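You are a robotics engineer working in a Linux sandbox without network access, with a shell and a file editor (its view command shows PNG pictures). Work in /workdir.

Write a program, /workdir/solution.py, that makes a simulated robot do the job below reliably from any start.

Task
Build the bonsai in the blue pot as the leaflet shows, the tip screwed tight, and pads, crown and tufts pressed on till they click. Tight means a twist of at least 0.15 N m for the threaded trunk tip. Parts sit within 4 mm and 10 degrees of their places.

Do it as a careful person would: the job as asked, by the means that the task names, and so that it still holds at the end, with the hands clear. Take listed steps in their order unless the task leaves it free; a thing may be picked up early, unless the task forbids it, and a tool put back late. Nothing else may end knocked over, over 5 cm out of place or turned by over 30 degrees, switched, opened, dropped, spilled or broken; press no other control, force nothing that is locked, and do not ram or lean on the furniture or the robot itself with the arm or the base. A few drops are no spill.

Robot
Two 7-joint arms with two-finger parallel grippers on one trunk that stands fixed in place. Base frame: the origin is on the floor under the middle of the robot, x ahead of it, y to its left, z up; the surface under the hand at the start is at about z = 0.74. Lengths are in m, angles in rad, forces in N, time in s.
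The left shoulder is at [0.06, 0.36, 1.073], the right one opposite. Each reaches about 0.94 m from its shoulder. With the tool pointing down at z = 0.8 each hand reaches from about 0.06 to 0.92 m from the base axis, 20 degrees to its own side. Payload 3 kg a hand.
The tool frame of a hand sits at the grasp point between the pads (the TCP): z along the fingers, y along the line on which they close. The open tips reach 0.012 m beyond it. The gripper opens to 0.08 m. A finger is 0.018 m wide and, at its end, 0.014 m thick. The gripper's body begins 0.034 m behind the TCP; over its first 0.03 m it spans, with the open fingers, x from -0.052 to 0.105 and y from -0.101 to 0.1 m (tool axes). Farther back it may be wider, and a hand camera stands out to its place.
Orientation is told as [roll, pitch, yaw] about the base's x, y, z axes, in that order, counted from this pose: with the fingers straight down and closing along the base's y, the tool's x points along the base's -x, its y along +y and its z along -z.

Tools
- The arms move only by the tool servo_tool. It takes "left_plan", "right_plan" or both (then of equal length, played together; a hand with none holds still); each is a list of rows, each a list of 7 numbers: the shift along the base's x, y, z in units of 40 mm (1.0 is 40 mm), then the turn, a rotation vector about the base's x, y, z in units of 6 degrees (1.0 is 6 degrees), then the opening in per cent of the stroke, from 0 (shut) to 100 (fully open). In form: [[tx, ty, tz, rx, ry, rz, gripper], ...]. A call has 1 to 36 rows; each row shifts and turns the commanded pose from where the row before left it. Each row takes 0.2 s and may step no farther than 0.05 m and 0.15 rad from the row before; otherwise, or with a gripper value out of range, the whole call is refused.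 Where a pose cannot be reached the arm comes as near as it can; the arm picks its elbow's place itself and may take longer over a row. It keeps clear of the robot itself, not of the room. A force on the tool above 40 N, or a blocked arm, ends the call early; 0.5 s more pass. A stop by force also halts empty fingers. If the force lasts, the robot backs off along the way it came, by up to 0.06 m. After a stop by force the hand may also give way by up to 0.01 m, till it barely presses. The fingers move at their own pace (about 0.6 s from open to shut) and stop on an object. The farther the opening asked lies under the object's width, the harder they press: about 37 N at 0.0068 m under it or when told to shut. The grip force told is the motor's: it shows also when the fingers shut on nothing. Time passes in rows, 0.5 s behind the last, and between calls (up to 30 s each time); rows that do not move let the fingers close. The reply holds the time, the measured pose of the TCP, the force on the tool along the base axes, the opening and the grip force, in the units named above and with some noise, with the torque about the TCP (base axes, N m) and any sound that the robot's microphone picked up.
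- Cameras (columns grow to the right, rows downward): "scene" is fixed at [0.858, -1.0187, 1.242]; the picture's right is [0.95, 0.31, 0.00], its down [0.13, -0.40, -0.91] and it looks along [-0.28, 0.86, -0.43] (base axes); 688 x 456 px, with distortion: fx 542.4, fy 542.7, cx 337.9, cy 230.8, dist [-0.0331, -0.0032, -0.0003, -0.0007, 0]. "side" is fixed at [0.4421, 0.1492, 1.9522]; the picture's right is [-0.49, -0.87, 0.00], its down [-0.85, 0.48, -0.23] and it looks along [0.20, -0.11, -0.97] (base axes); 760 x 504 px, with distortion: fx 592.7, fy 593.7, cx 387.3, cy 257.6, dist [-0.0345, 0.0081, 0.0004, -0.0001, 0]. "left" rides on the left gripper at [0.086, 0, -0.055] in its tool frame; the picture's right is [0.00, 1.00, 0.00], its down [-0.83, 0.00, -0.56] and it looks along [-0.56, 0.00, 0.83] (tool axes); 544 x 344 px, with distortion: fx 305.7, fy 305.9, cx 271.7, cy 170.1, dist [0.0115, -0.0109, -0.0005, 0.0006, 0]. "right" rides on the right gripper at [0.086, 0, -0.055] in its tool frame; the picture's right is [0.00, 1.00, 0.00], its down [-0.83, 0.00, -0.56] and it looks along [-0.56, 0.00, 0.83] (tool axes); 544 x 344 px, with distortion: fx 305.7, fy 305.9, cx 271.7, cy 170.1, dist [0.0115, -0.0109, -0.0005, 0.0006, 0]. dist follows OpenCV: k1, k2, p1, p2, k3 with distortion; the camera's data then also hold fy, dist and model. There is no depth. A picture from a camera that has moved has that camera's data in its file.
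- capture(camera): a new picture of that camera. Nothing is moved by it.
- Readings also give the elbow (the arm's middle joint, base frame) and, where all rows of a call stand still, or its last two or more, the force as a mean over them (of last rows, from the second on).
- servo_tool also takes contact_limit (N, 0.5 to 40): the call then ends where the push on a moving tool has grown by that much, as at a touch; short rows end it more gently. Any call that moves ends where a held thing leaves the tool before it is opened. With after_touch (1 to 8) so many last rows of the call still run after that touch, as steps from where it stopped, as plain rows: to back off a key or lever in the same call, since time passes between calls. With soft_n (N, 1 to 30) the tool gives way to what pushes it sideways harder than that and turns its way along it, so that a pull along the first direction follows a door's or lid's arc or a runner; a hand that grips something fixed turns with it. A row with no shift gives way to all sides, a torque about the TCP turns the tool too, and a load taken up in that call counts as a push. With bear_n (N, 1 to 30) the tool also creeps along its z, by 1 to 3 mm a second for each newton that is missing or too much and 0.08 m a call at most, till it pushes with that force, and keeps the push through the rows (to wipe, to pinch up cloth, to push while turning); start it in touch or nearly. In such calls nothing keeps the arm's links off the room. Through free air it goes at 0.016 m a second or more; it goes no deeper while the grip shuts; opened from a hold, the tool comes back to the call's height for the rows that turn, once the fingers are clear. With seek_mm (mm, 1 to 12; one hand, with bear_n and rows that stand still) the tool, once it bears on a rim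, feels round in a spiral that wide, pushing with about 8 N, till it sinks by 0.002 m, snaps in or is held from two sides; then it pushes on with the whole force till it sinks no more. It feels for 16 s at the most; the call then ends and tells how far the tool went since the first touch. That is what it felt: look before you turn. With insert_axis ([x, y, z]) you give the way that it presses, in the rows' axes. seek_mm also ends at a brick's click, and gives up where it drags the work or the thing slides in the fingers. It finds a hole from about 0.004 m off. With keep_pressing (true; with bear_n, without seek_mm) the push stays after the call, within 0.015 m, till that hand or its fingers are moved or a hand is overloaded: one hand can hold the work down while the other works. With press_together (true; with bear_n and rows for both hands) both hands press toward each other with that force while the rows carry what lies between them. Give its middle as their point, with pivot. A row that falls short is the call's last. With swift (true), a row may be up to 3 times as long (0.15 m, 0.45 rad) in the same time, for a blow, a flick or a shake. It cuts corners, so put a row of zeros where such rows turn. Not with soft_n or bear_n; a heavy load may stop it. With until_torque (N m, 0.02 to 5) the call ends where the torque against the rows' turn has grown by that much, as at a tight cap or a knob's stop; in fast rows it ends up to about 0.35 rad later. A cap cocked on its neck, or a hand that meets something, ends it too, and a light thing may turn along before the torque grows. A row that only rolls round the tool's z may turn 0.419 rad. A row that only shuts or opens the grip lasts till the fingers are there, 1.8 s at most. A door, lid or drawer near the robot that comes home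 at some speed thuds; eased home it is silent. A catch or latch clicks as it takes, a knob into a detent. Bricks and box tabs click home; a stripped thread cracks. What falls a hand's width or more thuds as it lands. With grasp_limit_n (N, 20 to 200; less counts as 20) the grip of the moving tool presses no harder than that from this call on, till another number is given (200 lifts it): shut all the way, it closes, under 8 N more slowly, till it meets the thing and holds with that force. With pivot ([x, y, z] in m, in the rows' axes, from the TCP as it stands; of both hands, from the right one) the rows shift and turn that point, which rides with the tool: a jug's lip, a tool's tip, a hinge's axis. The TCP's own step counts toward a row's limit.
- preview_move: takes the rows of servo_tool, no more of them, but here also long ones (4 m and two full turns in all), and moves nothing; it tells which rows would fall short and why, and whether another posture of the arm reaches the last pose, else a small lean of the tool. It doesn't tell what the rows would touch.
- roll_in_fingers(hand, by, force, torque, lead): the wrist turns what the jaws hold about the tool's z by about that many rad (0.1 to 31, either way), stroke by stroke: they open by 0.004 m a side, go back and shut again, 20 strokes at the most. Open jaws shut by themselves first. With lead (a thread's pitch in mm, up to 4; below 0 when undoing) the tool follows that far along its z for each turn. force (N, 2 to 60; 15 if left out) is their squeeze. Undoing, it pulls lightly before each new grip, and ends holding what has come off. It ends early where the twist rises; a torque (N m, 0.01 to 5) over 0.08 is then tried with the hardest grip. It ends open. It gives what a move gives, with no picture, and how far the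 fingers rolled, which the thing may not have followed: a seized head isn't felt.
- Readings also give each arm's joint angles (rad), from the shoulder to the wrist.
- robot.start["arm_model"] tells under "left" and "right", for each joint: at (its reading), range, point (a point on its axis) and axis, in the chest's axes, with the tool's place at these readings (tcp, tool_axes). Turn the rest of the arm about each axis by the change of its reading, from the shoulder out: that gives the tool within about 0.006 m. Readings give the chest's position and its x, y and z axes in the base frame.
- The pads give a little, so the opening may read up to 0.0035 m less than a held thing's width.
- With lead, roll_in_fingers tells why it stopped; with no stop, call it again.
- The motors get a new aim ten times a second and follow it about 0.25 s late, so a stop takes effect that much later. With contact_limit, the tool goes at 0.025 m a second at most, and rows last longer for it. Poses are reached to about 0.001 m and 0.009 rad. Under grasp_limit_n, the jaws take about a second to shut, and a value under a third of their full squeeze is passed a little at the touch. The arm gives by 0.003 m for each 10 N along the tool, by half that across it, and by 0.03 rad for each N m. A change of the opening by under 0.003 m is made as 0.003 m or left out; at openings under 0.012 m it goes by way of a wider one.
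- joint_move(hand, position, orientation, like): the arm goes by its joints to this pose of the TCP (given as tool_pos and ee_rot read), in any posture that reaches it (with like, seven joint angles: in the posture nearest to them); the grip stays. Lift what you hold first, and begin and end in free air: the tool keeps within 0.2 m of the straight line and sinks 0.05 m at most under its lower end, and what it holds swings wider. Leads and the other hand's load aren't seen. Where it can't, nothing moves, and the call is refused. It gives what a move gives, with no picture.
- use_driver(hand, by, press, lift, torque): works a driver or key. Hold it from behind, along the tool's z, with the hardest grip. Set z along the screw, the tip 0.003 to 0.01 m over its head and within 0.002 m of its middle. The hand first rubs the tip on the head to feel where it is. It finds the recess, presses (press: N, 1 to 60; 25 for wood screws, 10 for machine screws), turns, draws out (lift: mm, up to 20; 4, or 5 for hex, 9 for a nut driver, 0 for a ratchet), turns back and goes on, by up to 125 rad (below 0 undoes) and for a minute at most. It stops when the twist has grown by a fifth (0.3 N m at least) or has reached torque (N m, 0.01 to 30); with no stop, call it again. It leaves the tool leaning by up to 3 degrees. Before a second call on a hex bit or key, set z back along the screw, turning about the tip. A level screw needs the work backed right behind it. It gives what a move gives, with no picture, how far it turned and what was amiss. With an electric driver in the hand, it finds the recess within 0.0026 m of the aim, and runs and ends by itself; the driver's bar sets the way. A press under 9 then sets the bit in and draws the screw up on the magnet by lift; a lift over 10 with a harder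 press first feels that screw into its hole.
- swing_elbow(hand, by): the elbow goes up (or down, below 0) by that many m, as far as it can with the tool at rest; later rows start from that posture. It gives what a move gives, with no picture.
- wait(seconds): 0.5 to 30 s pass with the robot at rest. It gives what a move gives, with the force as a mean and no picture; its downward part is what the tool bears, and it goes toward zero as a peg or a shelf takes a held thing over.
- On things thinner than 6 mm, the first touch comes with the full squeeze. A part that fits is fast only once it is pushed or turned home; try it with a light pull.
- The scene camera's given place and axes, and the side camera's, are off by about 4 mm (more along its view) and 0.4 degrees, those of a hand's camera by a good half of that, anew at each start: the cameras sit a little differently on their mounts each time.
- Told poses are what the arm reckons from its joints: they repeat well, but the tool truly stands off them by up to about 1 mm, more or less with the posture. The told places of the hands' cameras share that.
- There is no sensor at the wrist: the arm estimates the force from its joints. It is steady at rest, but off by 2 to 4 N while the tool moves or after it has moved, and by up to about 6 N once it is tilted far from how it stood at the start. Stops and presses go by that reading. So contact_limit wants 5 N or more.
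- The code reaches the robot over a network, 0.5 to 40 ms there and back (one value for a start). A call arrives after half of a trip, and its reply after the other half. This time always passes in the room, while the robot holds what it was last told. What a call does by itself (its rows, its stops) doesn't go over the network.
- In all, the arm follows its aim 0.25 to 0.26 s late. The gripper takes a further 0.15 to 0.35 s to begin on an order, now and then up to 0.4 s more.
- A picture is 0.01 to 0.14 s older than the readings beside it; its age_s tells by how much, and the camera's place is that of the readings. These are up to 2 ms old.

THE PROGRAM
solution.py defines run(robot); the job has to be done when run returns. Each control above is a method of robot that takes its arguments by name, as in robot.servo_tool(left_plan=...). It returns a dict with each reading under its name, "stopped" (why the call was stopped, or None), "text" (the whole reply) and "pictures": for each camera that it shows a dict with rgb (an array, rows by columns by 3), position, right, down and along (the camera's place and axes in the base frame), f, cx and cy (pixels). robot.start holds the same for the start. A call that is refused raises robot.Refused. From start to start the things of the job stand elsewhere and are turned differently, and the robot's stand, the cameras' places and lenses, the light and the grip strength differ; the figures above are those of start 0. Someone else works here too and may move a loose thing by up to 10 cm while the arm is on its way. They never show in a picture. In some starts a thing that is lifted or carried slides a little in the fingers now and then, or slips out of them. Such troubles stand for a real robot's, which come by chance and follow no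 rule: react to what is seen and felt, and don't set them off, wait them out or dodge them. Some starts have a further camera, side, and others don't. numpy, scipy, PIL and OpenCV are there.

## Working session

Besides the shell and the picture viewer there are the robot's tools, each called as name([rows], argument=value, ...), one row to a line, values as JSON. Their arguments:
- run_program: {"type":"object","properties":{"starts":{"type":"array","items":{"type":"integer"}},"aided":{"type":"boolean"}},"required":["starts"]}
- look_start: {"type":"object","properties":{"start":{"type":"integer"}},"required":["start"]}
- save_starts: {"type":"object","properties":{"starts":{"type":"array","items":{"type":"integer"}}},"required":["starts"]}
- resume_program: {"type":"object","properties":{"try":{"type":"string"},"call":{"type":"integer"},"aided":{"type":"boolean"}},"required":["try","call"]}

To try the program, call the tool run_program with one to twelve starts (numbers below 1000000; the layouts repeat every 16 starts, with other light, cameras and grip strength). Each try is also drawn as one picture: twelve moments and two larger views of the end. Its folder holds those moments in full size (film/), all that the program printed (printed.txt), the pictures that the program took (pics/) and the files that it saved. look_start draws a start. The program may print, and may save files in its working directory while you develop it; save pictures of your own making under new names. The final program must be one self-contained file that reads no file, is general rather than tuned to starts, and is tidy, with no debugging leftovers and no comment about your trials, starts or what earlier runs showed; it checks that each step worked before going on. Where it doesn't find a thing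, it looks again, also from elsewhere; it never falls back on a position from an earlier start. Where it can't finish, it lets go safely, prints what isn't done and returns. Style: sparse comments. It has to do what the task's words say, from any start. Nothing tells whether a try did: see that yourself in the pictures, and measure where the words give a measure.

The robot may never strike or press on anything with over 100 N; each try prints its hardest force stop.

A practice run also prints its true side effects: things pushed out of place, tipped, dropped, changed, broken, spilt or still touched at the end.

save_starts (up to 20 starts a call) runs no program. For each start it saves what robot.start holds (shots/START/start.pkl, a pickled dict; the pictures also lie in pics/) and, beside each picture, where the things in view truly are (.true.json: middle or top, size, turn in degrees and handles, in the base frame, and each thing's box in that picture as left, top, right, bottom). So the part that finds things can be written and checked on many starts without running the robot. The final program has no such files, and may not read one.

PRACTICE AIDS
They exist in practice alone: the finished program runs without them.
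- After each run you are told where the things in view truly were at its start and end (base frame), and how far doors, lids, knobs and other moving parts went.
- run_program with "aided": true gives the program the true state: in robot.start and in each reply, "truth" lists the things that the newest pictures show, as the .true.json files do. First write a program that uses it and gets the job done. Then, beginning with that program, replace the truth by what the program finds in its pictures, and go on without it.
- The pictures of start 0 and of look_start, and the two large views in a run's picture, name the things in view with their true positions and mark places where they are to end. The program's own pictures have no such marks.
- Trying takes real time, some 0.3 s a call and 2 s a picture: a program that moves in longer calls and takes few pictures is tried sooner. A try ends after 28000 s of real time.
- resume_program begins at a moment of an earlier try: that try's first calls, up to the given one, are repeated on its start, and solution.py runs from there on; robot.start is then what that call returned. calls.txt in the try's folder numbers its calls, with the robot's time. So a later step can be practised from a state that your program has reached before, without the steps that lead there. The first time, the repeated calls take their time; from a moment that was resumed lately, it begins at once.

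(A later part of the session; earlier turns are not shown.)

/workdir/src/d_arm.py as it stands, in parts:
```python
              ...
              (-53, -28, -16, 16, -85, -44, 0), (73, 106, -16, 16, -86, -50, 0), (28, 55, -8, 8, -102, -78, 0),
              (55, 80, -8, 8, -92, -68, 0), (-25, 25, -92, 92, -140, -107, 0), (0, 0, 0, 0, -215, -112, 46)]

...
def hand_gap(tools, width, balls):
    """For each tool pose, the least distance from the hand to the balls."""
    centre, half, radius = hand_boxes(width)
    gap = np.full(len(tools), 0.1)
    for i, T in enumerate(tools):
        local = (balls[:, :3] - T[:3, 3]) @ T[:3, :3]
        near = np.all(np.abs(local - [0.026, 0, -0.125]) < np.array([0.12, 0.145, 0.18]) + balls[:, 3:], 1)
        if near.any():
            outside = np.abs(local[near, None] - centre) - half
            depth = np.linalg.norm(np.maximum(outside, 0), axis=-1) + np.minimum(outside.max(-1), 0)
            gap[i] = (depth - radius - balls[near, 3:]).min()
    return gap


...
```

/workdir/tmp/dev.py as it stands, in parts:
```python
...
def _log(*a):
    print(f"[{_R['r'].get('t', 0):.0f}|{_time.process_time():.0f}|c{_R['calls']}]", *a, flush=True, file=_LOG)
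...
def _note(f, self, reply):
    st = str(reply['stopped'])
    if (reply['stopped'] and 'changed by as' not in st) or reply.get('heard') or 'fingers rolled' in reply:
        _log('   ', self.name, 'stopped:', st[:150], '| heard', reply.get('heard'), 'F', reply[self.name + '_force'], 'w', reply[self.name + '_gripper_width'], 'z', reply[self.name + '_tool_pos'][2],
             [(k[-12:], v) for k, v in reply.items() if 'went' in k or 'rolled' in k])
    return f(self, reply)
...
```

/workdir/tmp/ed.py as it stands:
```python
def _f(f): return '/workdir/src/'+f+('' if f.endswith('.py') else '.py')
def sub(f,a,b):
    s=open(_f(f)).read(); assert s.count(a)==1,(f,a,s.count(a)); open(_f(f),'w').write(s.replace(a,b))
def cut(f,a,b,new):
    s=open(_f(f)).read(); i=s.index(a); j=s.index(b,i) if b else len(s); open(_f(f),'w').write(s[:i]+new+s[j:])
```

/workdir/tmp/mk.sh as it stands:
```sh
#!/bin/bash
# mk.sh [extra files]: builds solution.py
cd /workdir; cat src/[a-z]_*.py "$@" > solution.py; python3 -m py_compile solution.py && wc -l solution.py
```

View /workdir/tmp/b.png

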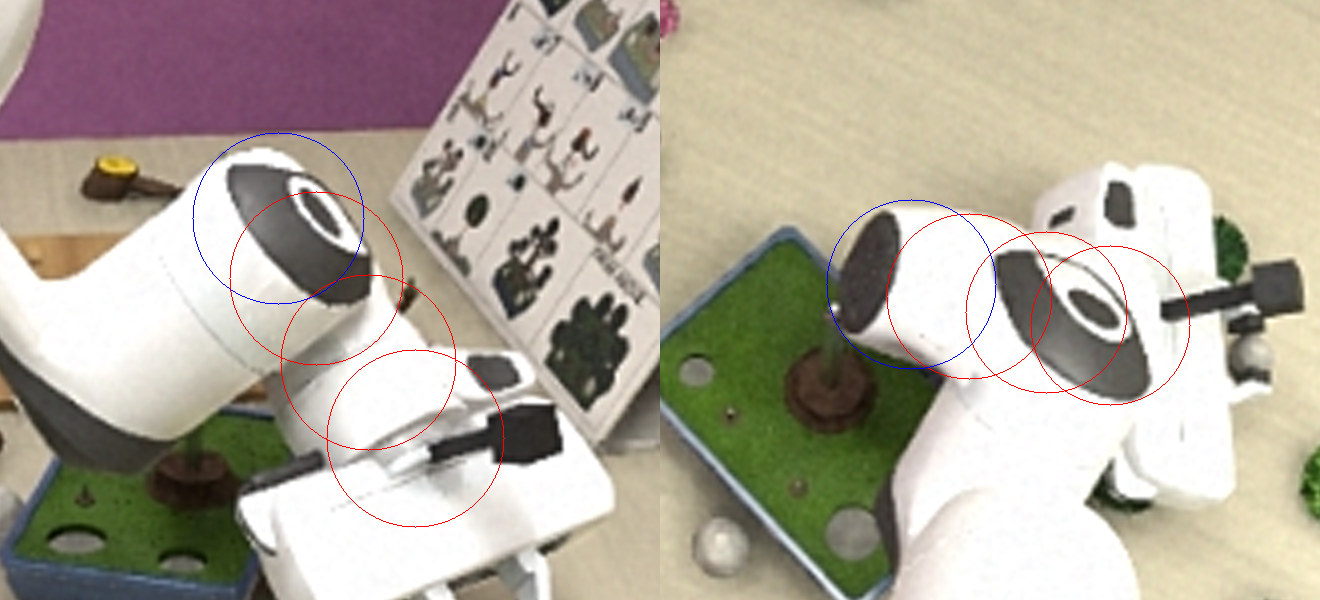

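```bash
cd /workdir/tmp && python3 - <<'EOF'
from ed import *
sub('d_arm','(0, 0, 0, 0, -215, -112, 46)','(0, 0, 0, 0, -262, -112, 46)')
sub('d_arm','np.abs(local - [0.026, 0, -0.125]) < np.array([0.12, 0.145, 0.18])','np.abs(local - [0.026, 0, -0.148]) < np.array([0.12, 0.145, 0.203])')
EOF
grep -n "262\|0.148" ../src/d_arm.py; (timeout 560 python3 sim.py 0 1 2 3 4 5 6 7 > s1.txt 2>&1 &) ; timeout 560 python3 sim.py 8 9 10 11 12 13 14 15 > s2.txt 2>&1; sleep 5; cat s1.txt s2.txt | cut -c1-420
```

```text
69:              (55, 80, -8, 8, -92, -68, 0), (-25, 25, -92, 92, -140, -107, 0), (0, 0, 0, 0, -262, -112, 46)]
104:        near = np.all(np.abs(local - [0.026, 0, -0.148]) < np.array([0.12, 0.145, 0.203]) + balls[:, 3:], 1)
0 105s [pad [583. -93.]->[ 700. -298.] 0.2] [medium rock [598. -25.]->[520.  77.] 0.1] [POT [-69. -40.] 0] (52s) [red [876. 217.]->[550. 452.] 1.2] (64s) larR0.6 medR0.9 smaR1.3 tufR1.2 tufL2.6 redL2.0 yelL1.8 bluL1.3 whiL0.9 oraL0.4 tipL2.4 padR0.7 padR0.6 padR0.3 padR0.3 padR0.3 padR0.3 padR0.2 padR0.2 croR0.7
1 88s (5s) (15s) larR0.6 medR1.9 smaR1.4 tufR1.7 tufL1.3 redR2.1 yelR1.9 bluR1.1 whiR2.1 oraL1.1 tipL2.2 padR1.0 padR0.7 padR0.6 padR1.2 padR0.3 padR0.9 padR0.5 padR0.9 croR0.1
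2 55s (5s) [orange [819. 176.]->[483.  47.] 0.7] (14s) larR0.6 medR0.8 smaR1.3 tufR0.9 tufL1.2 redL2.0 yelL1.5 bluL1.3 whiL1.7 oraR0.1 tipL2.1 padL0.8 padR0.4 padR0.3 padR0.3 padR0.6 padR1.3 padR0.2 padR0.4 croR0.0
3 55s [POT [-40.   0.] -20] [medium rock [874. -17.]->[ 710. -280.] 2.2] [pad [815. -25.]->[ 485. -145.] 1.8] (12s) (18s) larL0.6 medR0.8 smaR1.6 tufL1.1 tufR1.0 redL1.9 yelL1.3 bluL1.1 whiL0.7 oraL0.7 tipL2.1 padL1.5 padL0.8 padR0.6 padR0.3 padR0.4 padR1.3 padR0.4 padR0.3 croR0.1
4 140s [tuft [600.  30.]->[520.  15.] 0.2] [small rock [639. -30.]->[ 790. -195.] 0.0] [large rock [600. 146.]->[ 625. -120.] 0.2] [POT [-80.   0.] 0] [tip [861.  -0.]->[ 535. -270.] 3.6] [POT [80.  0.] 0] (36s) [white [847. 427.]->[ 565. -210.] 2.5] (55s) larR0.6 medL1.1 smaR2.3 tufL0.9 tufL0.9 redL2.0 yelL1.5 bluL1.4 whiL1.1 oraL0.2 tipR1.5 padL1.2 padR2.1 padR0.3 padR1.6 [pad [ 910. -230.]->[535.  -0.] 1.2] padL1.
5 68s (5s) (13s) larR0.6 medR0.9 smaR2.0 tufR0.9 tufR0.9 redL3.1 yelL2.4 bluR1.6 whiL0.9 oraL0.8 tipL2.2 padR0.6 padR0.3 padR0.3 padL0.5 padR0.6 padR0.3 padR0.8 padR0.6 croR0.0
8 65s (11s) [orange [712. -42.]->[ 568. -323.] 1.8] (22s) larR0.6 medR1.0 smaR1.3 tufL0.9 tufL1.1 redL1.9 yelL1.6 bluL1.4 whiL1.0 oraR0.1 tipL3.1 padL0.8 padR0.4 padR0.4 padR0.3 padR0.5 padR0.3 padR0.9 padR0.4 croR0.0
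9 64s (6s) (13s) larR0.6 medL0.9 smaR1.3 tufR0.9 tufL0.9 redL2.7 yelL1.6 bluR2.1 whiL1.5 oraL0.9 tipR1.6 padR0.6 padR0.3 padR0.3 padR0.6 padR0.3 padR0.7 padR0.2 padR0.5 croR0.2
10 76s [POT [-20. -35.] 0] [pad [760.  50.]->[433. 130.] 0.9] (11s) (21s) larR0.6 medL0.9 smaR1.3 tufL0.9 tufR0.9 redL2.3 yelL2.0 bluL1.5 whiL0.7 oraL0.1 tipL1.8 padL0.8 padR0.8 padL0.4 padR0.5 padR0.5 padR0.8 padR0.2 padR0.4 croR0.0
11 118s [POT [-40.   0.] 0] (6s) [medium rock [ 723. -174.]->[495. -13.] 0.0] (53s) larL1.1 medL0.8 smaR1.3 tufR1.4 tufL0.9 redL2.0 yelL1.9 bluL1.6 whiL0.5 oraL0.1 tipL1.9 padL0.6 padL0.3 padL1.6 [pad [ 878. -135.]->[510. -43.] 0.9] padL0.5 padR1.8 padR0.9 padR0.3 padR1.2 croR0.5
12 68s [POT [-40.   0.] 20] (9s) (17s) larL0.8 medR1.0 smaR1.3 tufR0.9 tufR1.6 redL1.7 yelL2.3 bluL2.2 whiL1.0 oraL0.3 tipL1.9 padR0.6 padR0.7 padR1.7 padR0.7 padR0.3 padR0.3 padR0.2 padR0.5 croR0.4
```

```bash
cd /workdir && python3 - <<'EOF'
s=open('tmp/dev.py').read()
s=s.replace("""    st = str(reply['stopped'])
""","""    st = str(reply['stopped'])
    for line in reply['text'].splitlines():
        if not any(line.startswith(p) for p in ('t:', 'left_', 'right_', 'chest', 'right joints', 'left joints', 'stopped', 'stops so far', 'heard', 'fingers rolled')): _log('    NOTE', line[:160])
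""")
open('tmp/dev.py','w').write(s)
EOF
cp -r src src_bak12; bash tmp/mk.sh tmp/dev.py; wc -l solution.py
```

```text
2626 solution.py
2626 solution.py
```

run_program(starts=[150,151,152,153,154,155,156,157,158,159,160,163])

```text
start 150: the program ran to its end; ended at 1356 s after 743 calls; force stops 0; side effects: none; picture: runs/060_start150/film.png
truly, at the start (base frame, m): glazed pot middle [0.736, 0.109, 0.839], turned 110.0 degrees; large rock middle [0.583, 0.181, 0.76], turned -73.0 degrees; medium rock middle [0.497, 0.022, 0.755], turned 107.0 degrees; small rock middle [0.545, 0.093, 0.753], turned -73.0 degrees; thickest trunk section middle [0.565, 0.398, 0.768], turned -178.0 degrees; thick trunk section middle [0.564, 0.503, 0.768], turned -4.0 degrees; medium trunk section middle [0.551, 0.306, 0.768], turned -91.0 degrees; thin trunk section middle [0.768, 0.547, 0.759], turned 55.0 degrees; thinnest trunk section middle [0.809, 0.435, 0.759], turned -15.0 degrees; blossom tuft middle [0.52, 0.223, 0.75], turned 87.0 degrees; blossom tuft middle [0.456, 0.382, 0.75], turned -158.0 degrees; foliage pad middle [0.789, -0.124, 0.75], turned -119.0 degrees; foliage pad middle [0.593, -0.104, 0.75], turned -72.0 degrees; foliage pad middle [0.499, -0.348, 0.75], turned -53.0 degrees; foliage pad middle [0.669, -0.215, 0.75], turned 132.0 degrees; foliage pad middle [0.872, -0.224, 0.75], turned 98.0 degrees
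truly, at the end (base frame, m): glazed pot middle [0.688, 0.098, 0.839], turned 130.0 degrees; large rock middle [0.673, 0.17, 0.797], turned -130.0 degrees; medium rock middle [0.619, 0.136, 0.792], turned 162.0 degrees; small rock middle [0.763, 0.067, 0.79], turned -86.0 degrees; thickest trunk section middle [0.707, 0.046, 0.817], turned 130.0 degrees; thick trunk section middle [0.648, 0.111, 0.843], turned 131.0 degrees; medium trunk section middle [0.659, 0.061, 0.869], turned 131.0 degrees; thin trunk section middle [0.694, 0.064, 0.895], turned 130.0 degrees; thinnest trunk section middle [0.669, 0.098, 0.921], turned 130.0 degrees; blossom tuft middle [0.703, 0.143, 0.796], turned 87.0 degrees; blossom tuft middle [0.742, 0.097, 0.796], turned -168.0 degrees; foliage pad middle [0.629, 0.175, 0.862], turned 132.0 degrees; foliage pad middle [0.768, 0.02, 0.836], turned -80.0 degrees; foliage pad middle [0.653, 0.127, 0.94], turned -97.0 degrees; foliage pad middle [0.599, 0.125, 0.862], turned -27.0 degrees; foliage pad middle [0.648, 0.013, 0.888], turned -170.0 degrees
yellow section: the yellow section slipped out
yellow section: the yellow section slipped out
pad on the blue section: the pot is not where it was
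The bonsai is built.

start 151: the program ran to its end; ended at 1292 s after 709 calls; force stops 0; side effects: none; picture: runs/060_start151/film.png
truly, at the start (base frame, m): glazed pot middle [0.591, 0.015, 0.839], turned -89.0 degrees; large rock middle [0.396, 0.103, 0.76], turned -67.0 degrees; medium rock middle [0.449, 0.036, 0.755], turned -103.0 degrees; small rock middle [0.444, -0.059, 0.753], turned -47.0 degrees; thickest trunk section middle [0.446, 0.329, 0.768], turned -176.0 degrees; thick trunk section middle [0.419, 0.521, 0.759], turned 131.0 degrees; medium trunk section middle [0.415, 0.209, 0.767], turned -94.0 degrees; thin trunk section middle [0.678, 0.39, 0.759], turned 104.0 degrees; thinnest trunk section middle [0.539, 0.241, 0.768], turned 7.0 degrees; blossom tuft middle [0.385, -0.054, 0.75], turned -159.0 degrees; blossom tuft middle [0.754, 0.061, 0.75], turned 133.0 degrees; foliage pad middle [0.382, 0.023, 0.75], turned -76.0 degrees; foliage pad middle [0.411, -0.137, 0.75], turned -92.0 degrees; foliage pad middle [0.585, -0.2, 0.75], turned 57.0 degrees; foliage pad middle [0.748, -0.184, 0.75], turned 63.0 degrees; foliage pad middle [0.395, -0.392, 0.75], turned -96.0 degrees
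truly, at the end (base frame, m): glazed pot middle [0.537, 0.032, 0.839], turned -86.0 degrees; large rock middle [0.508, -0.035, 0.797], turned 11.0 degrees; medium rock middle [0.57, -0.039, 0.792], turned -15.0 degrees; small rock middle [0.496, 0.102, 0.79], turned 93.0 degrees; thickest trunk section middle [0.553, 0.086, 0.817], turned -86.0 degrees; thick trunk section middle [0.562, -0.002, 0.843], turned -86.0 degrees; medium trunk section middle [0.583, 0.045, 0.869], turned -86.0 degrees; thin trunk section middle [0.553, 0.063, 0.895], turned -86.0 degrees; thinnest trunk section middle [0.552, 0.021, 0.921], turned -86.0 degrees; blossom tuft middle [0.499, 0.005, 0.796], turned -149.0 degrees; blossom tuft middle [0.495, 0.065, 0.796], turned 143.0 degrees; foliage pad middle [0.579, 0.131, 0.836], turned 175.0 degrees; foliage pad middle [0.52, 0.143, 0.836], turned 17.0 degrees; foliage pad middle [0.538, -0.064, 0.862], turned 68.0 degrees; foliage pad middle [0.592, -0.043, 0.862], turned 3.0 degrees; foliage pad middle [0.621, 0.076, 0.888], turned 144.0 degrees
large rock: the pot moved while it was looked at
yellow section: the yellow section slipped out
The bonsai is built.

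start 152: the program ran to its end; ended at 1173 s after 611 calls; force stops 0; side effects: none; picture: runs/060_start152/film.png
truly, at the start (base frame, m): glazed pot middle [0.591, -0.021, 0.839], turned -82.0 degrees; large rock middle [0.406, -0.022, 0.76], turned -90.0 degrees; medium rock middle [0.35, 0.11, 0.755], turned -67.0 degrees; small rock middle [0.775, -0.316, 0.753], turned 42.0 degrees; thickest trunk section middle [0.383, 0.336, 0.761], turned 146.0 degrees; thick trunk section middle [0.403, 0.527, 0.755], turned 119.0 degrees; medium trunk section middle [0.491, 0.195, 0.767], turned 62.0 degrees; thin trunk section middle [0.549, 0.401, 0.768], turned 116.0 degrees; thinnest trunk section middle [0.712, -0.021, 0.759], turned 96.0 degrees; blossom tuft middle [0.443, 0.098, 0.75], turned -75.0 degrees; blossom tuft middle [0.38, -0.111, 0.75], turned 72.0 degrees; foliage pad middle [0.47, -0.278, 0.75], turned -78.0 degrees; foliage pad middle [0.489, -0.453, 0.75], turned 149.0 degrees; foliage pad middle [0.407, -0.359, 0.75], turned 90.0 degrees; foliage pad middle [0.488, -0.204, 0.75], turned -93.0 degrees; foliage pad middle [0.448, -0.117, 0.75], turned -150.0 degrees
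truly, at the end (base frame, m): glazed pot middle [0.588, -0.02, 0.839], turned -82.0 degrees; large rock middle [0.564, -0.091, 0.797], turned -152.0 degrees; medium rock middle [0.626, -0.089, 0.792], turned -60.0 degrees; small rock middle [0.543, 0.048, 0.79], turned 81.0 degrees; thickest trunk section middle [0.6, 0.035, 0.817], turned -83.0 degrees; thick trunk section middle [0.615, -0.052, 0.843], turned -82.0 degrees; medium trunk section middle [0.633, -0.003, 0.869], turned -82.0 degrees; thin trunk section middle [0.602, 0.013, 0.895], turned -82.0 degrees; thinnest trunk section middle [0.604, -0.03, 0.921], turned -82.0 degrees; blossom tuft middle [0.552, -0.049, 0.796], turned -115.0 degrees; blossom tuft middle [0.544, 0.011, 0.796], turned 13.0 degrees; foliage pad middle [0.68, -0.025, 0.888], turned 162.0 degrees; foliage pad middle [0.602, -0.062, 0.94], turned 89.0 degrees; foliage pad middle [0.587, 0.045, 0.914], turned -30.0 degrees; foliage pad middle [0.595, -0.115, 0.862], turned 148.0 degrees; foliage pad middle [0.623, 0.082, 0.836], turned 130.0 degrees
The bonsai is built.

start 153: the program ran to its end; ended at 1125 s after 584 calls; force stops 0; side effects: none; picture: runs/060_start153/film.png
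truly, at the start (base frame, m): glazed pot middle [0.634, -0.08, 0.839], turned 169.0 degrees; large rock middle [0.478, 0.006, 0.76], turned -83.0 degrees; medium rock middle [0.722, 0.082, 0.755], turned 129.0 degrees; small rock middle [0.554, -0.37, 0.753], turned 130.0 degrees; thickest trunk section middle [0.515, 0.248, 0.768], turned -178.0 degrees; thick trunk section middle [0.501, 0.411, 0.76], turned 32.0 degrees; medium trunk section middle [0.574, 0.08, 0.756], turned 113.0 degrees; thin trunk section middle [0.695, 0.379, 0.77], turned -1.0 degrees; thinnest trunk section middle [0.696, 0.331, 0.77], turned -178.0 degrees; blossom tuft middle [0.408, -0.057, 0.75], turned -138.0 degrees; blossom tuft middle [0.441, 0.061, 0.75], turned -113.0 degrees; foliage pad middle [0.816, -0.308, 0.75], turned 173.0 degrees; foliage pad middle [0.44, -0.299, 0.75], turned -43.0 degrees; foliage pad middle [0.443, -0.517, 0.75], turned 14.0 degrees; foliage pad middle [0.729, -0.301, 0.75], turned 4.0 degrees; foliage pad middle [0.534, -0.303, 0.75], turned -85.0 degrees
truly, at the end (base frame, m): glazed pot middle [0.632, -0.081, 0.839], turned 169.0 degrees; large rock middle [0.572, -0.036, 0.797], turned 69.0 degrees; medium rock middle [0.555, -0.094, 0.792], turned -23.0 degrees; small rock middle [0.708, -0.059, 0.79], turned 67.0 degrees; thickest trunk section middle [0.68, -0.11, 0.817], turned 169.0 degrees; thick trunk section middle [0.593, -0.095, 0.843], turned 169.0 degrees; medium trunk section middle [0.634, -0.129, 0.869], turned 171.0 degrees; thin trunk section middle [0.658, -0.104, 0.895], turned 169.0 degrees; thinnest trunk section middle [0.617, -0.092, 0.921], turned 169.0 degrees; blossom tuft middle [0.616, -0.037, 0.796], turned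 20.0 degrees; blossom tuft middle [0.675, -0.048, 0.796], turned 67.0 degrees; foliage pad middle [0.599, -0.167, 0.888], turned -127.0 degrees; foliage pad middle [0.656, -0.172, 0.888], turned -177.0 degrees; foliage pad middle [0.587, -0.08, 0.94], turned 94.0 degrees; foliage pad middle [0.539, -0.056, 0.862], turned -13.0 degrees; foliage pad middle [0.546, -0.115, 0.862], turned -145.0 degrees
The bonsai is built.

start 154: the program ran to its end; ended at 1297 s after 684 calls; force stops 0; side effects: none; picture: runs/060_start154/film.png
truly, at the start (base frame, m): glazed pot middle [0.645, 0.02, 0.839], turned -90.0 degrees; large rock middle [0.523, -0.022, 0.76], turned -73.0 degrees; medium rock middle [0.485, 0.095, 0.755], turned 72.0 degrees; small rock middle [0.544, -0.223, 0.753], turned 80.0 degrees; thickest trunk section middle [0.493, 0.341, 0.764], turned 19.0 degrees; thick trunk section middle [0.51, 0.468, 0.759], turned -16.0 degrees; medium trunk section middle [0.479, 0.22, 0.768], turned -95.0 degrees; thin trunk section middle [0.654, 0.457, 0.768], turned -83.0 degrees; thinnest trunk section middle [0.772, 0.273, 0.759], turned -54.0 degrees; blossom tuft middle [0.427, -0.058, 0.75], turned 73.0 degrees; blossom tuft middle [0.537, 0.113, 0.75], turned -115.0 degrees; foliage pad middle [0.506, -0.133, 0.75], turned 13.0 degrees; foliage pad middle [0.496, -0.337, 0.75], turned 7.0 degrees; foliage pad middle [0.859, -0.205, 0.75], turned -45.0 degrees; foliage pad middle [0.462, -0.225, 0.75], turned -177.0 degrees; foliage pad middle [0.415, 0.025, 0.75], turned 62.0 degrees
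truly, at the end (base frame, m): glazed pot middle [0.625, -0.013, 0.839], turned -89.0 degrees; large rock middle [0.592, -0.08, 0.797], turned 140.0 degrees; medium rock middle [0.654, -0.085, 0.792], turned -39.0 degrees; small rock middle [0.588, 0.06, 0.79], turned 5.0 degrees; thickest trunk section middle [0.643, 0.04, 0.817], turned -89.0 degrees; thick trunk section middle [0.648, -0.048, 0.843], turned -87.0 degrees; medium trunk section middle [0.671, -0.002, 0.869], turned -87.0 degrees; thin trunk section middle [0.641, 0.018, 0.895], turned -89.0 degrees; thinnest trunk section middle [0.639, -0.025, 0.921], turned -89.0 degrees; blossom tuft middle [0.584, 0.023, 0.796], turned 134.0 degrees; blossom tuft middle [0.585, -0.037, 0.796], turned -143.0 degrees; foliage pad middle [0.671, 0.084, 0.836], turned -108.0 degrees; foliage pad middle [0.633, -0.057, 0.94], turned 127.0 degrees; foliage pad middle [0.709, 0.029, 0.888], turned 65.0 degrees; foliage pad middle [0.715, -0.028, 0.888], turned -8.0 degrees; foliage pad middle [0.623, -0.109, 0.862], turned 152.0 degrees
tuft: the tuft is not where it was
tuft: no clear way for the left arm
The bonsai is built.

start 155: the program ran to its end; ended at 1307 s after 658 calls; force stops 0; side effects: none; picture: runs/060_start155/film.png
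truly, at the start (base frame, m): glazed pot middle [0.764, 0.073, 0.839], turned 11.0 degrees; large rock middle [0.549, 0.048, 0.76], turned -61.0 degrees; medium rock middle [0.725, -0.174, 0.755], turned -105.0 degrees; small rock middle [0.724, -0.112, 0.753], turned 88.0 degrees; thickest trunk section middle [0.563, 0.339, 0.768], turned -177.0 degrees; thick trunk section middle [0.576, 0.519, 0.759], turned 72.0 degrees; medium trunk section middle [0.724, 0.237, 0.765], turned 157.0 degrees; thin trunk section middle [0.784, 0.565, 0.759], turned -171.0 degrees; thinnest trunk section middle [0.818, 0.446, 0.759], turned 30.0 degrees; blossom tuft middle [0.566, 0.127, 0.75], turned -85.0 degrees; blossom tuft middle [0.76, -0.063, 0.75], turned -147.0 degrees; foliage pad middle [0.567, -0.063, 0.75], turned 15.0 degrees; foliage pad middle [0.685, -0.291, 0.75], turned -153.0 degrees; foliage pad middle [0.534, -0.385, 0.75], turned -22.0 degrees; foliage pad middle [0.844, -0.282, 0.75], turned -21.0 degrees; foliage pad middle [0.498, -0.143, 0.75], turned -98.0 degrees
truly, at the end (base frame, m): glazed pot middle [0.722, 0.075, 0.839], turned 11.0 degrees; large rock middle [0.792, 0.053, 0.797], turned 96.0 degrees; medium rock middle [0.791, 0.115, 0.792], turned -157.0 degrees; small rock middle [0.657, 0.026, 0.79], turned 76.0 degrees; thickest trunk section middle [0.666, 0.083, 0.817], turned 10.0 degrees; thick trunk section middle [0.753, 0.102, 0.843], turned 10.0 degrees; medium trunk section middle [0.704, 0.118, 0.869], turned 11.0 degrees; thin trunk section middle [0.689, 0.086, 0.895], turned 12.0 degrees; thinnest trunk section middle [0.731, 0.091, 0.921], turned 10.0 degrees; blossom tuft middle [0.694, 0.029, 0.796], turned -15.0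 degrees; blossom tuft middle [0.753, 0.04, 0.796], turned -77.0 degrees; foliage pad middle [0.619, 0.104, 0.836], turned 5.0 degrees; foliage pad middle [0.723, 0.167, 0.888], turned -73.0 degrees; foliage pad middle [0.764, 0.09, 0.94], turned -51.0 degrees; foliage pad middle [0.668, 0.152, 0.888], turned 28.0 degrees; foliage pad middle [0.818, 0.086, 0.862], turned -28.0 degrees
white section: the white section is not where it was
The bonsai is built.

start 156: the program ran to its end; ended at 1422 s after 779 calls; force stops 0; side effects: none; picture: runs/060_start156/film.png
truly, at the start (base frame, m): glazed pot middle [0.751, -0.043, 0.839], turned 23.0 degrees; large rock middle [0.556, 0.017, 0.76], turned -102.0 degrees; medium rock middle [0.529, -0.211, 0.755], turned 98.0 degrees; small rock middle [0.708, -0.397, 0.753], turned 111.0 degrees; thickest trunk section middle [0.496, 0.38, 0.762], turned -167.0 degrees; thick trunk section middle [0.724, 0.445, 0.755], turned 25.0 degrees; medium trunk section middle [0.555, 0.098, 0.756], turned 91.0 degrees; thin trunk section middle [0.692, 0.153, 0.768], turned 81.0 degrees; thinnest trunk section middle [0.748, 0.186, 0.768], turned 78.0 degrees; blossom tuft middle [0.566, -0.294, 0.75], turned 30.0 degrees; blossom tuft middle [0.445, 0.259, 0.75], turned -149.0 degrees; foliage pad middle [0.538, -0.086, 0.75], turned -74.0 degrees; foliage pad middle [0.786, -0.25, 0.75], turned -108.0 degrees; foliage pad middle [0.487, -0.509, 0.75], turned -25.0 degrees; foliage pad middle [0.577, -0.481, 0.75], turned -24.0 degrees; foliage pad middle [0.552, -0.405, 0.75], turned -176.0 degrees
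truly, at the end (base frame, m): glazed pot middle [0.711, -0.042, 0.839], turned 42.0 degrees; large rock middle [0.785, -0.023, 0.797], turned -92.0 degrees; medium rock middle [0.747, 0.027, 0.792], turned 77.0 degrees; small rock middle [0.683, -0.118, 0.79], turned -80.0 degrees; thickest trunk section middle [0.66, -0.063, 0.817], turned 42.0 degrees; thick trunk section middle [0.723, -0.002, 0.843], turned 42.0 degrees; medium trunk section middle [0.673, -0.014, 0.869], turned 42.0 degrees; thin trunk section middle [0.677, -0.049, 0.895], turned 42.0 degrees; thinnest trunk section middle [0.711, -0.024, 0.921], turned 41.0 degrees; blossom tuft middle [0.756, -0.056, 0.796], turned 29.0 degrees; blossom tuft middle [0.711, -0.096, 0.796], turned 90.0 degrees; foliage pad middle [0.635, -0.124, 0.836], turned -16.0 degrees; foliage pad middle [0.787, 0.017, 0.862], turned -99.0 degrees; foliage pad middle [0.658, -0.079, 0.914], turned -100.0 degrees; foliage pad middle [0.739, -0.008, 0.94], turned -150.0 degrees; foliage pad middle [0.666, 0.038, 0.888], turned 81.0 degrees
pad on the white section: the pad slipped out
pad on the orange section: the pad slipped out
The bonsai is built.

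start 157: the program ran to its end; ended at 1157 s after 622 calls; force stops 0; side effects: none; picture: runs/060_start157/film.png
truly, at the start (base frame, m): glazed pot middle [0.729, 0.074, 0.839], turned 178.0 degrees; large rock middle [0.59, -0.093, 0.76], turned -54.0 degrees; medium rock middle [0.746, -0.037, 0.755], turned -94.0 degrees; small rock middle [0.684, -0.061, 0.753], turned -123.0 degrees; thickest trunk section middle [0.552, 0.295, 0.768], turned -178.0 degrees; thick trunk section middle [0.536, 0.475, 0.755], turned -169.0 degrees; medium trunk section middle [0.514, 0.19, 0.767], turned -99.0 degrees; thin trunk section middle [0.8, 0.219, 0.759], turned -4.0 degrees; thinnest trunk section middle [0.776, 0.344, 0.759], turned -174.0 degrees; blossom tuft middle [0.481, -0.117, 0.75], turned -61.0 degrees; blossom tuft middle [0.701, -0.121, 0.75], turned -54.0 degrees; foliage pad middle [0.505, -0.304, 0.75], turned 52.0 degrees; foliage pad middle [0.556, -0.223, 0.75], turned 2.0 degrees; foliage pad middle [0.809, -0.44, 0.75], turned -71.0 degrees; foliage pad middle [0.545, 0.037, 0.75], turned 68.0 degrees; foliage pad middle [0.835, -0.31, 0.75], turned 19.0 degrees
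truly, at the end (base frame, m): glazed pot middle [0.66, 0.033, 0.839], turned -161.0 degrees; large rock middle [0.587, 0.045, 0.797], turned -13.0 degrees; medium rock middle [0.598, -0.019, 0.792], turned 161.0 degrees; small rock middle [0.716, 0.09, 0.79], turned 178.0 degrees; thickest trunk section middle [0.716, 0.031, 0.817], turned -161.0 degrees; thick trunk section middle [0.633, 0.001, 0.843], turned -161.0 degrees; medium trunk section middle [0.684, -0.008, 0.869], turned -161.0 degrees; thin trunk section middle [0.694, 0.026, 0.895], turned -161.0 degrees; thinnest trunk section middle [0.653, 0.016, 0.921], turned -162.0 degrees; blossom tuft middle [0.681, 0.082, 0.796], turned 0.0 degrees; blossom tuft middle [0.625, 0.063, 0.796], turned 26.0 degrees; foliage pad middle [0.602, -0.04, 0.862], turned 33.0 degrees; foliage pad middle [0.763, 0.078, 0.836], turned 53.0 degrees; foliage pad middle [0.621, 0.012, 0.94], turned 109.0 degrees; foliage pad middle [0.767, 0.018, 0.836], turned 154.0 degrees; foliage pad middle [0.672, -0.059, 0.888], turned 160.0 degrees
The bonsai is built.

start 158: the program ran to its end; ended at 1252 s after 661 calls; force stops 0; side effects: none; picture: runs/060_start158/film.png
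truly, at the start (base frame, m): glazed pot middle [0.645, 0.02, 0.839], turned -90.0 degrees; large rock middle [0.488, 0.051, 0.76], turned -85.0 degrees; medium rock middle [0.417, 0.03, 0.755], turned 56.0 degrees; small rock middle [0.781, 0.029, 0.753], turned 40.0 degrees; thickest trunk section middle [0.526, 0.352, 0.768], turned 177.0 degrees; thick trunk section middle [0.549, 0.535, 0.759], turned 44.0 degrees; medium trunk section middle [0.505, 0.26, 0.768], turned -96.0 degrees; thin trunk section middle [0.782, 0.143, 0.759], turned -149.0 degrees; thinnest trunk section middle [0.74, 0.338, 0.758], turned 5.0 degrees; blossom tuft middle [0.509, -0.069, 0.75], turned 39.0 degrees; blossom tuft middle [0.414, 0.101, 0.75], turned 12.0 degrees; foliage pad middle [0.469, -0.411, 0.75], turned -44.0 degrees; foliage pad middle [0.869, -0.094, 0.75], turned -2.0 degrees; foliage pad middle [0.761, -0.469, 0.75], turned 49.0 degrees; foliage pad middle [0.538, -0.23, 0.75], turned -112.0 degrees; foliage pad middle [0.64, -0.131, 0.75], turned 91.0 degrees
truly, at the end (base frame, m): glazed pot middle [0.607, 0.018, 0.839], turned -88.0 degrees; large rock middle [0.575, -0.051, 0.797], turned 140.0 degrees; medium rock middle [0.637, -0.055, 0.792], turned 5.0 degrees; small rock middle [0.569, 0.089, 0.79], turned -117.0 degrees; thickest trunk section middle [0.625, 0.071, 0.817], turned -89.0 degrees; thick trunk section middle [0.63, -0.017, 0.843], turned -88.0 degrees; medium trunk section middle [0.653, 0.029, 0.869], turned -88.0 degrees; thin trunk section middle [0.624, 0.049, 0.895], turned -88.0 degrees; thinnest trunk section middle [0.622, 0.006, 0.921], turned -89.0 degrees; blossom tuft middle [0.568, -0.007, 0.796], turned 79.0 degrees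; blossom tuft middle [0.566, 0.053, 0.796], turned 174.0 degrees; foliage pad middle [0.613, 0.082, 0.914], turned 47.0 degrees; foliage pad middle [0.66, -0.058, 0.862], turned 122.0 degrees; foliage pad middle [0.616, -0.026, 0.94], turned 159.0 degrees; foliage pad middle [0.604, -0.078, 0.862], turned -1.0 degrees; foliage pad middle [0.653, 0.115, 0.836], turned -128.0 degrees
small rock: this hold of the small rock leaves the hand no room
The bonsai is built.

start 159: the program ran to its end; ended at 1306 s after 688 calls; force stops 0; side effects: none; picture: runs/060_start159/film.png
truly, at the start (base frame, m): glazed pot middle [0.645, 0.02, 0.839], turned -90.0 degrees; large rock middle [0.466, -0.048, 0.76], turned -95.0 degrees; medium rock middle [0.478, -0.109, 0.755], turned 139.0 degrees; small rock middle [0.545, 0.113, 0.753], turned -102.0 degrees; thickest trunk section middle [0.475, 0.285, 0.767], turned -152.0 degrees; thick trunk section middle [0.615, 0.377, 0.764], turned -106.0 degrees; medium trunk section middle [0.451, 0.161, 0.76], turned -83.0 degrees; thin trunk section middle [0.891, 0.11, 0.759], turned -69.0 degrees; thinnest trunk section middle [0.63, 0.2, 0.768], turned -25.0 degrees; blossom tuft middle [0.521, 0.039, 0.75], turned -14.0 degrees; blossom tuft middle [0.551, -0.211, 0.75], turned -55.0 degrees; foliage pad middle [0.778, -0.3, 0.75], turned -176.0 degrees; foliage pad middle [0.638, -0.218, 0.75], turned -175.0 degrees; foliage pad middle [0.596, -0.308, 0.75], turned -149.0 degrees; foliage pad middle [0.778, 0.073, 0.75], turned 83.0 degrees; foliage pad middle [0.553, -0.455, 0.75], turned -149.0 degrees
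truly, at the end (base frame, m): glazed pot middle [0.662, 0.019, 0.839], turned -94.0 degrees; large rock middle [0.624, -0.045, 0.797], turned 168.0 degrees; medium rock middle [0.685, -0.057, 0.792], turned -102.0 degrees; small rock middle [0.631, 0.092, 0.79], turned -148.0 degrees; thickest trunk section middle [0.685, 0.07, 0.817], turned -95.0 degrees; thick trunk section middle [0.681, -0.018, 0.843], turned -95.0 degrees; medium trunk section middle [0.71, 0.026, 0.869], turned -93.0 degrees; thin trunk section middle [0.682, 0.048, 0.895], turned -94.0 degrees; thinnest trunk section middle [0.675, 0.006, 0.921], turned -95.0 degrees; blossom tuft middle [0.621, -0.002, 0.796], turned -138.0 degrees; blossom tuft middle [0.625, 0.058, 0.796], turned 31.0 degrees; foliage pad middle [0.751, -0.005, 0.888], turned -17.0 degrees; foliage pad middle [0.661, 0.131, 0.836], turned -59.0 degrees; foliage pad middle [0.706, -0.062, 0.862], turned -173.0 degrees; foliage pad middle [0.648, -0.076, 0.862], turned 73.0 degrees; foliage pad middle [0.675, 0.083, 0.914], turned -29.0 degrees
pad on the blue section: the pot is not where it was
The bonsai is built.

start 160: the program ran to its end; ended at 1706 s after 973 calls; force stops 0; side effects: none; picture: runs/060_start160/film.png
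truly, at the start (base frame, m): glazed pot middle [0.72, -0.035, 0.839], turned -78.0 degrees; large rock middle [0.581, 0.051, 0.76], turned -60.0 degrees; medium rock middle [0.597, -0.028, 0.755], turned 109.0 degrees; small rock middle [0.511, -0.069, 0.753], turned -135.0 degrees; thickest trunk section middle [0.868, 0.169, 0.755], turned 86.0 degrees; thick trunk section middle [0.614, 0.353, 0.768], turned -4.0 degrees; medium trunk section middle [0.601, 0.156, 0.768], turned -91.0 degrees; thin trunk section middle [0.489, 0.243, 0.759], turned 76.0 degrees; thinnest trunk section middle [0.703, 0.189, 0.768], turned 4.0 degrees; blossom tuft middle [0.856, -0.023, 0.75], turned 152.0 degrees; blossom tuft middle [0.581, -0.191, 0.75], turned 3.0 degrees; foliage pad middle [0.683, -0.497, 0.75], turned 6.0 degrees; foliage pad middle [0.539, -0.296, 0.75], turned 144.0 degrees; foliage pad middle [0.563, -0.467, 0.75], turned 43.0 degrees; foliage pad middle [0.583, -0.094, 0.75], turned 0.0 degrees; foliage pad middle [0.788, -0.349, 0.75], turned 141.0 degrees
truly, at the end (base frame, m): glazed pot middle [0.662, -0.075, 0.839], turned -84.0 degrees; large rock middle [0.636, -0.144, 0.797], turned -124.0 degrees; medium rock middle [0.697, -0.147, 0.792], turned 144.0 degrees; small rock middle [0.617, -0.008, 0.79], turned 167.0 degrees; thickest trunk section middle [0.675, -0.02, 0.817], turned -84.0 degrees; thick trunk section middle [0.688, -0.108, 0.843], turned -83.0 degrees; medium trunk section middle [0.707, -0.06, 0.869], turned -84.0 degrees; thin trunk section middle [0.676, -0.043, 0.895], turned -84.0 degrees; thinnest trunk section middle [0.677, -0.085, 0.921], turned -84.0 degrees; blossom tuft middle [0.618, -0.044, 0.796], turned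 114.0 degrees; blossom tuft middle [0.624, -0.103, 0.796], turned 57.0 degrees; foliage pad middle [0.674, -0.118, 0.94], turned 117.0 degrees; foliage pad middle [0.72, -0.147, 0.862], turned 59.0 degrees; foliage pad middle [0.663, -0.01, 0.914], turned 120.0 degrees; foliage pad middle [0.667, -0.171, 0.862], turned 175.0 degrees; foliage pad middle [0.753, -0.084, 0.888], turned -45.0 degrees
pad on the blue section: the pot is not where it was
crown on the tip: the crown is not where it was
crown on the tip: no grasp takes the crown to its place
crown on the tip: no grasp takes the crown to its place
crown on the tip: no grasp takes the crown to its place
crown on the tip: no grasp takes the crown to its place
crown on the tip: no grasp takes the crown to its place
crown on the tip: no grasp takes the crown to its place
crown on the tip: no grasp takes the crown to its place
crown on the tip: no grasp takes the crown to its place
crown on the tip: no grasp takes the crown to its place
Not done: crown on the tip

start 163: the program ran to its end; ended at 1175 s after 612 calls; force stops 0; side effects: none; picture: runs/060_start163/film.png
truly, at the start (base frame, m): glazed pot middle [0.695, 0.02, 0.839], turned -90.0 degrees; large rock middle [0.525, 0.0, 0.76], turned -59.0 degrees; medium rock middle [0.873, -0.017, 0.755], turned 90.0 degrees; small rock middle [0.813, -0.119, 0.753], turned -165.0 degrees; thickest trunk section middle [0.591, 0.277, 0.766], turned 19.0 degrees; thick trunk section middle [0.683, 0.53, 0.755], turned -11.0 degrees; medium trunk section middle [0.484, 0.104, 0.756], turned 102.0 degrees; thin trunk section middle [0.789, 0.277, 0.759], turned 161.0 degrees; thinnest trunk section middle [0.701, 0.175, 0.768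], turned -14.0 degrees; blossom tuft middle [0.469, -0.082, 0.75], turned 69.0 degrees; blossom tuft middle [0.576, 0.08, 0.75], turned -85.0 degrees; foliage pad middle [0.504, -0.42, 0.75], turned -44.0 degrees; foliage pad middle [0.501, -0.3, 0.75], turned 81.0 degrees; foliage pad middle [0.629, -0.32, 0.75], turned 78.0 degrees; foliage pad middle [0.685, -0.197, 0.75], turned -66.0 degrees; foliage pad middle [0.816, -0.023, 0.75], turned -178.0 degrees
truly, at the end (base frame, m): glazed pot middle [0.658, 0.017, 0.839], turned -109.0 degrees; large rock middle [0.605, -0.034, 0.797], turned 167.0 degrees; medium rock middle [0.659, -0.062, 0.792], turned 111.0 degrees; small rock middle [0.649, 0.098, 0.79], turned -34.0 degrees; thickest trunk section middle [0.693, 0.061, 0.817], turned -109.0 degrees; thick trunk section middle [0.667, -0.024, 0.843], turned -109.0 degrees; medium trunk section middle [0.705, 0.012, 0.869], turned -109.0 degrees; thin trunk section middle [0.685, 0.04, 0.895], turned -110.0 degrees; thinnest trunk section middle [0.668, 0.001, 0.921], turned -109.0 degrees; blossom tuft middle [0.632, 0.065, 0.796], turned 180.0 degrees; blossom tuft middle [0.612, 0.008, 0.796], turned -24.0 degrees; foliage pad middle [0.651, -0.027, 0.94], turned -125.0 degrees; foliage pad middle [0.737, -0.029, 0.888], turned 61.0 degrees; foliage pad middle [0.68, -0.073, 0.862], turned 18.0 degrees; foliage pad middle [0.734, 0.093, 0.836], turned -125.0 degrees; foliage pad middle [0.621, -0.072, 0.862], turned -88.0 degrees
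The bonsai is built.
```

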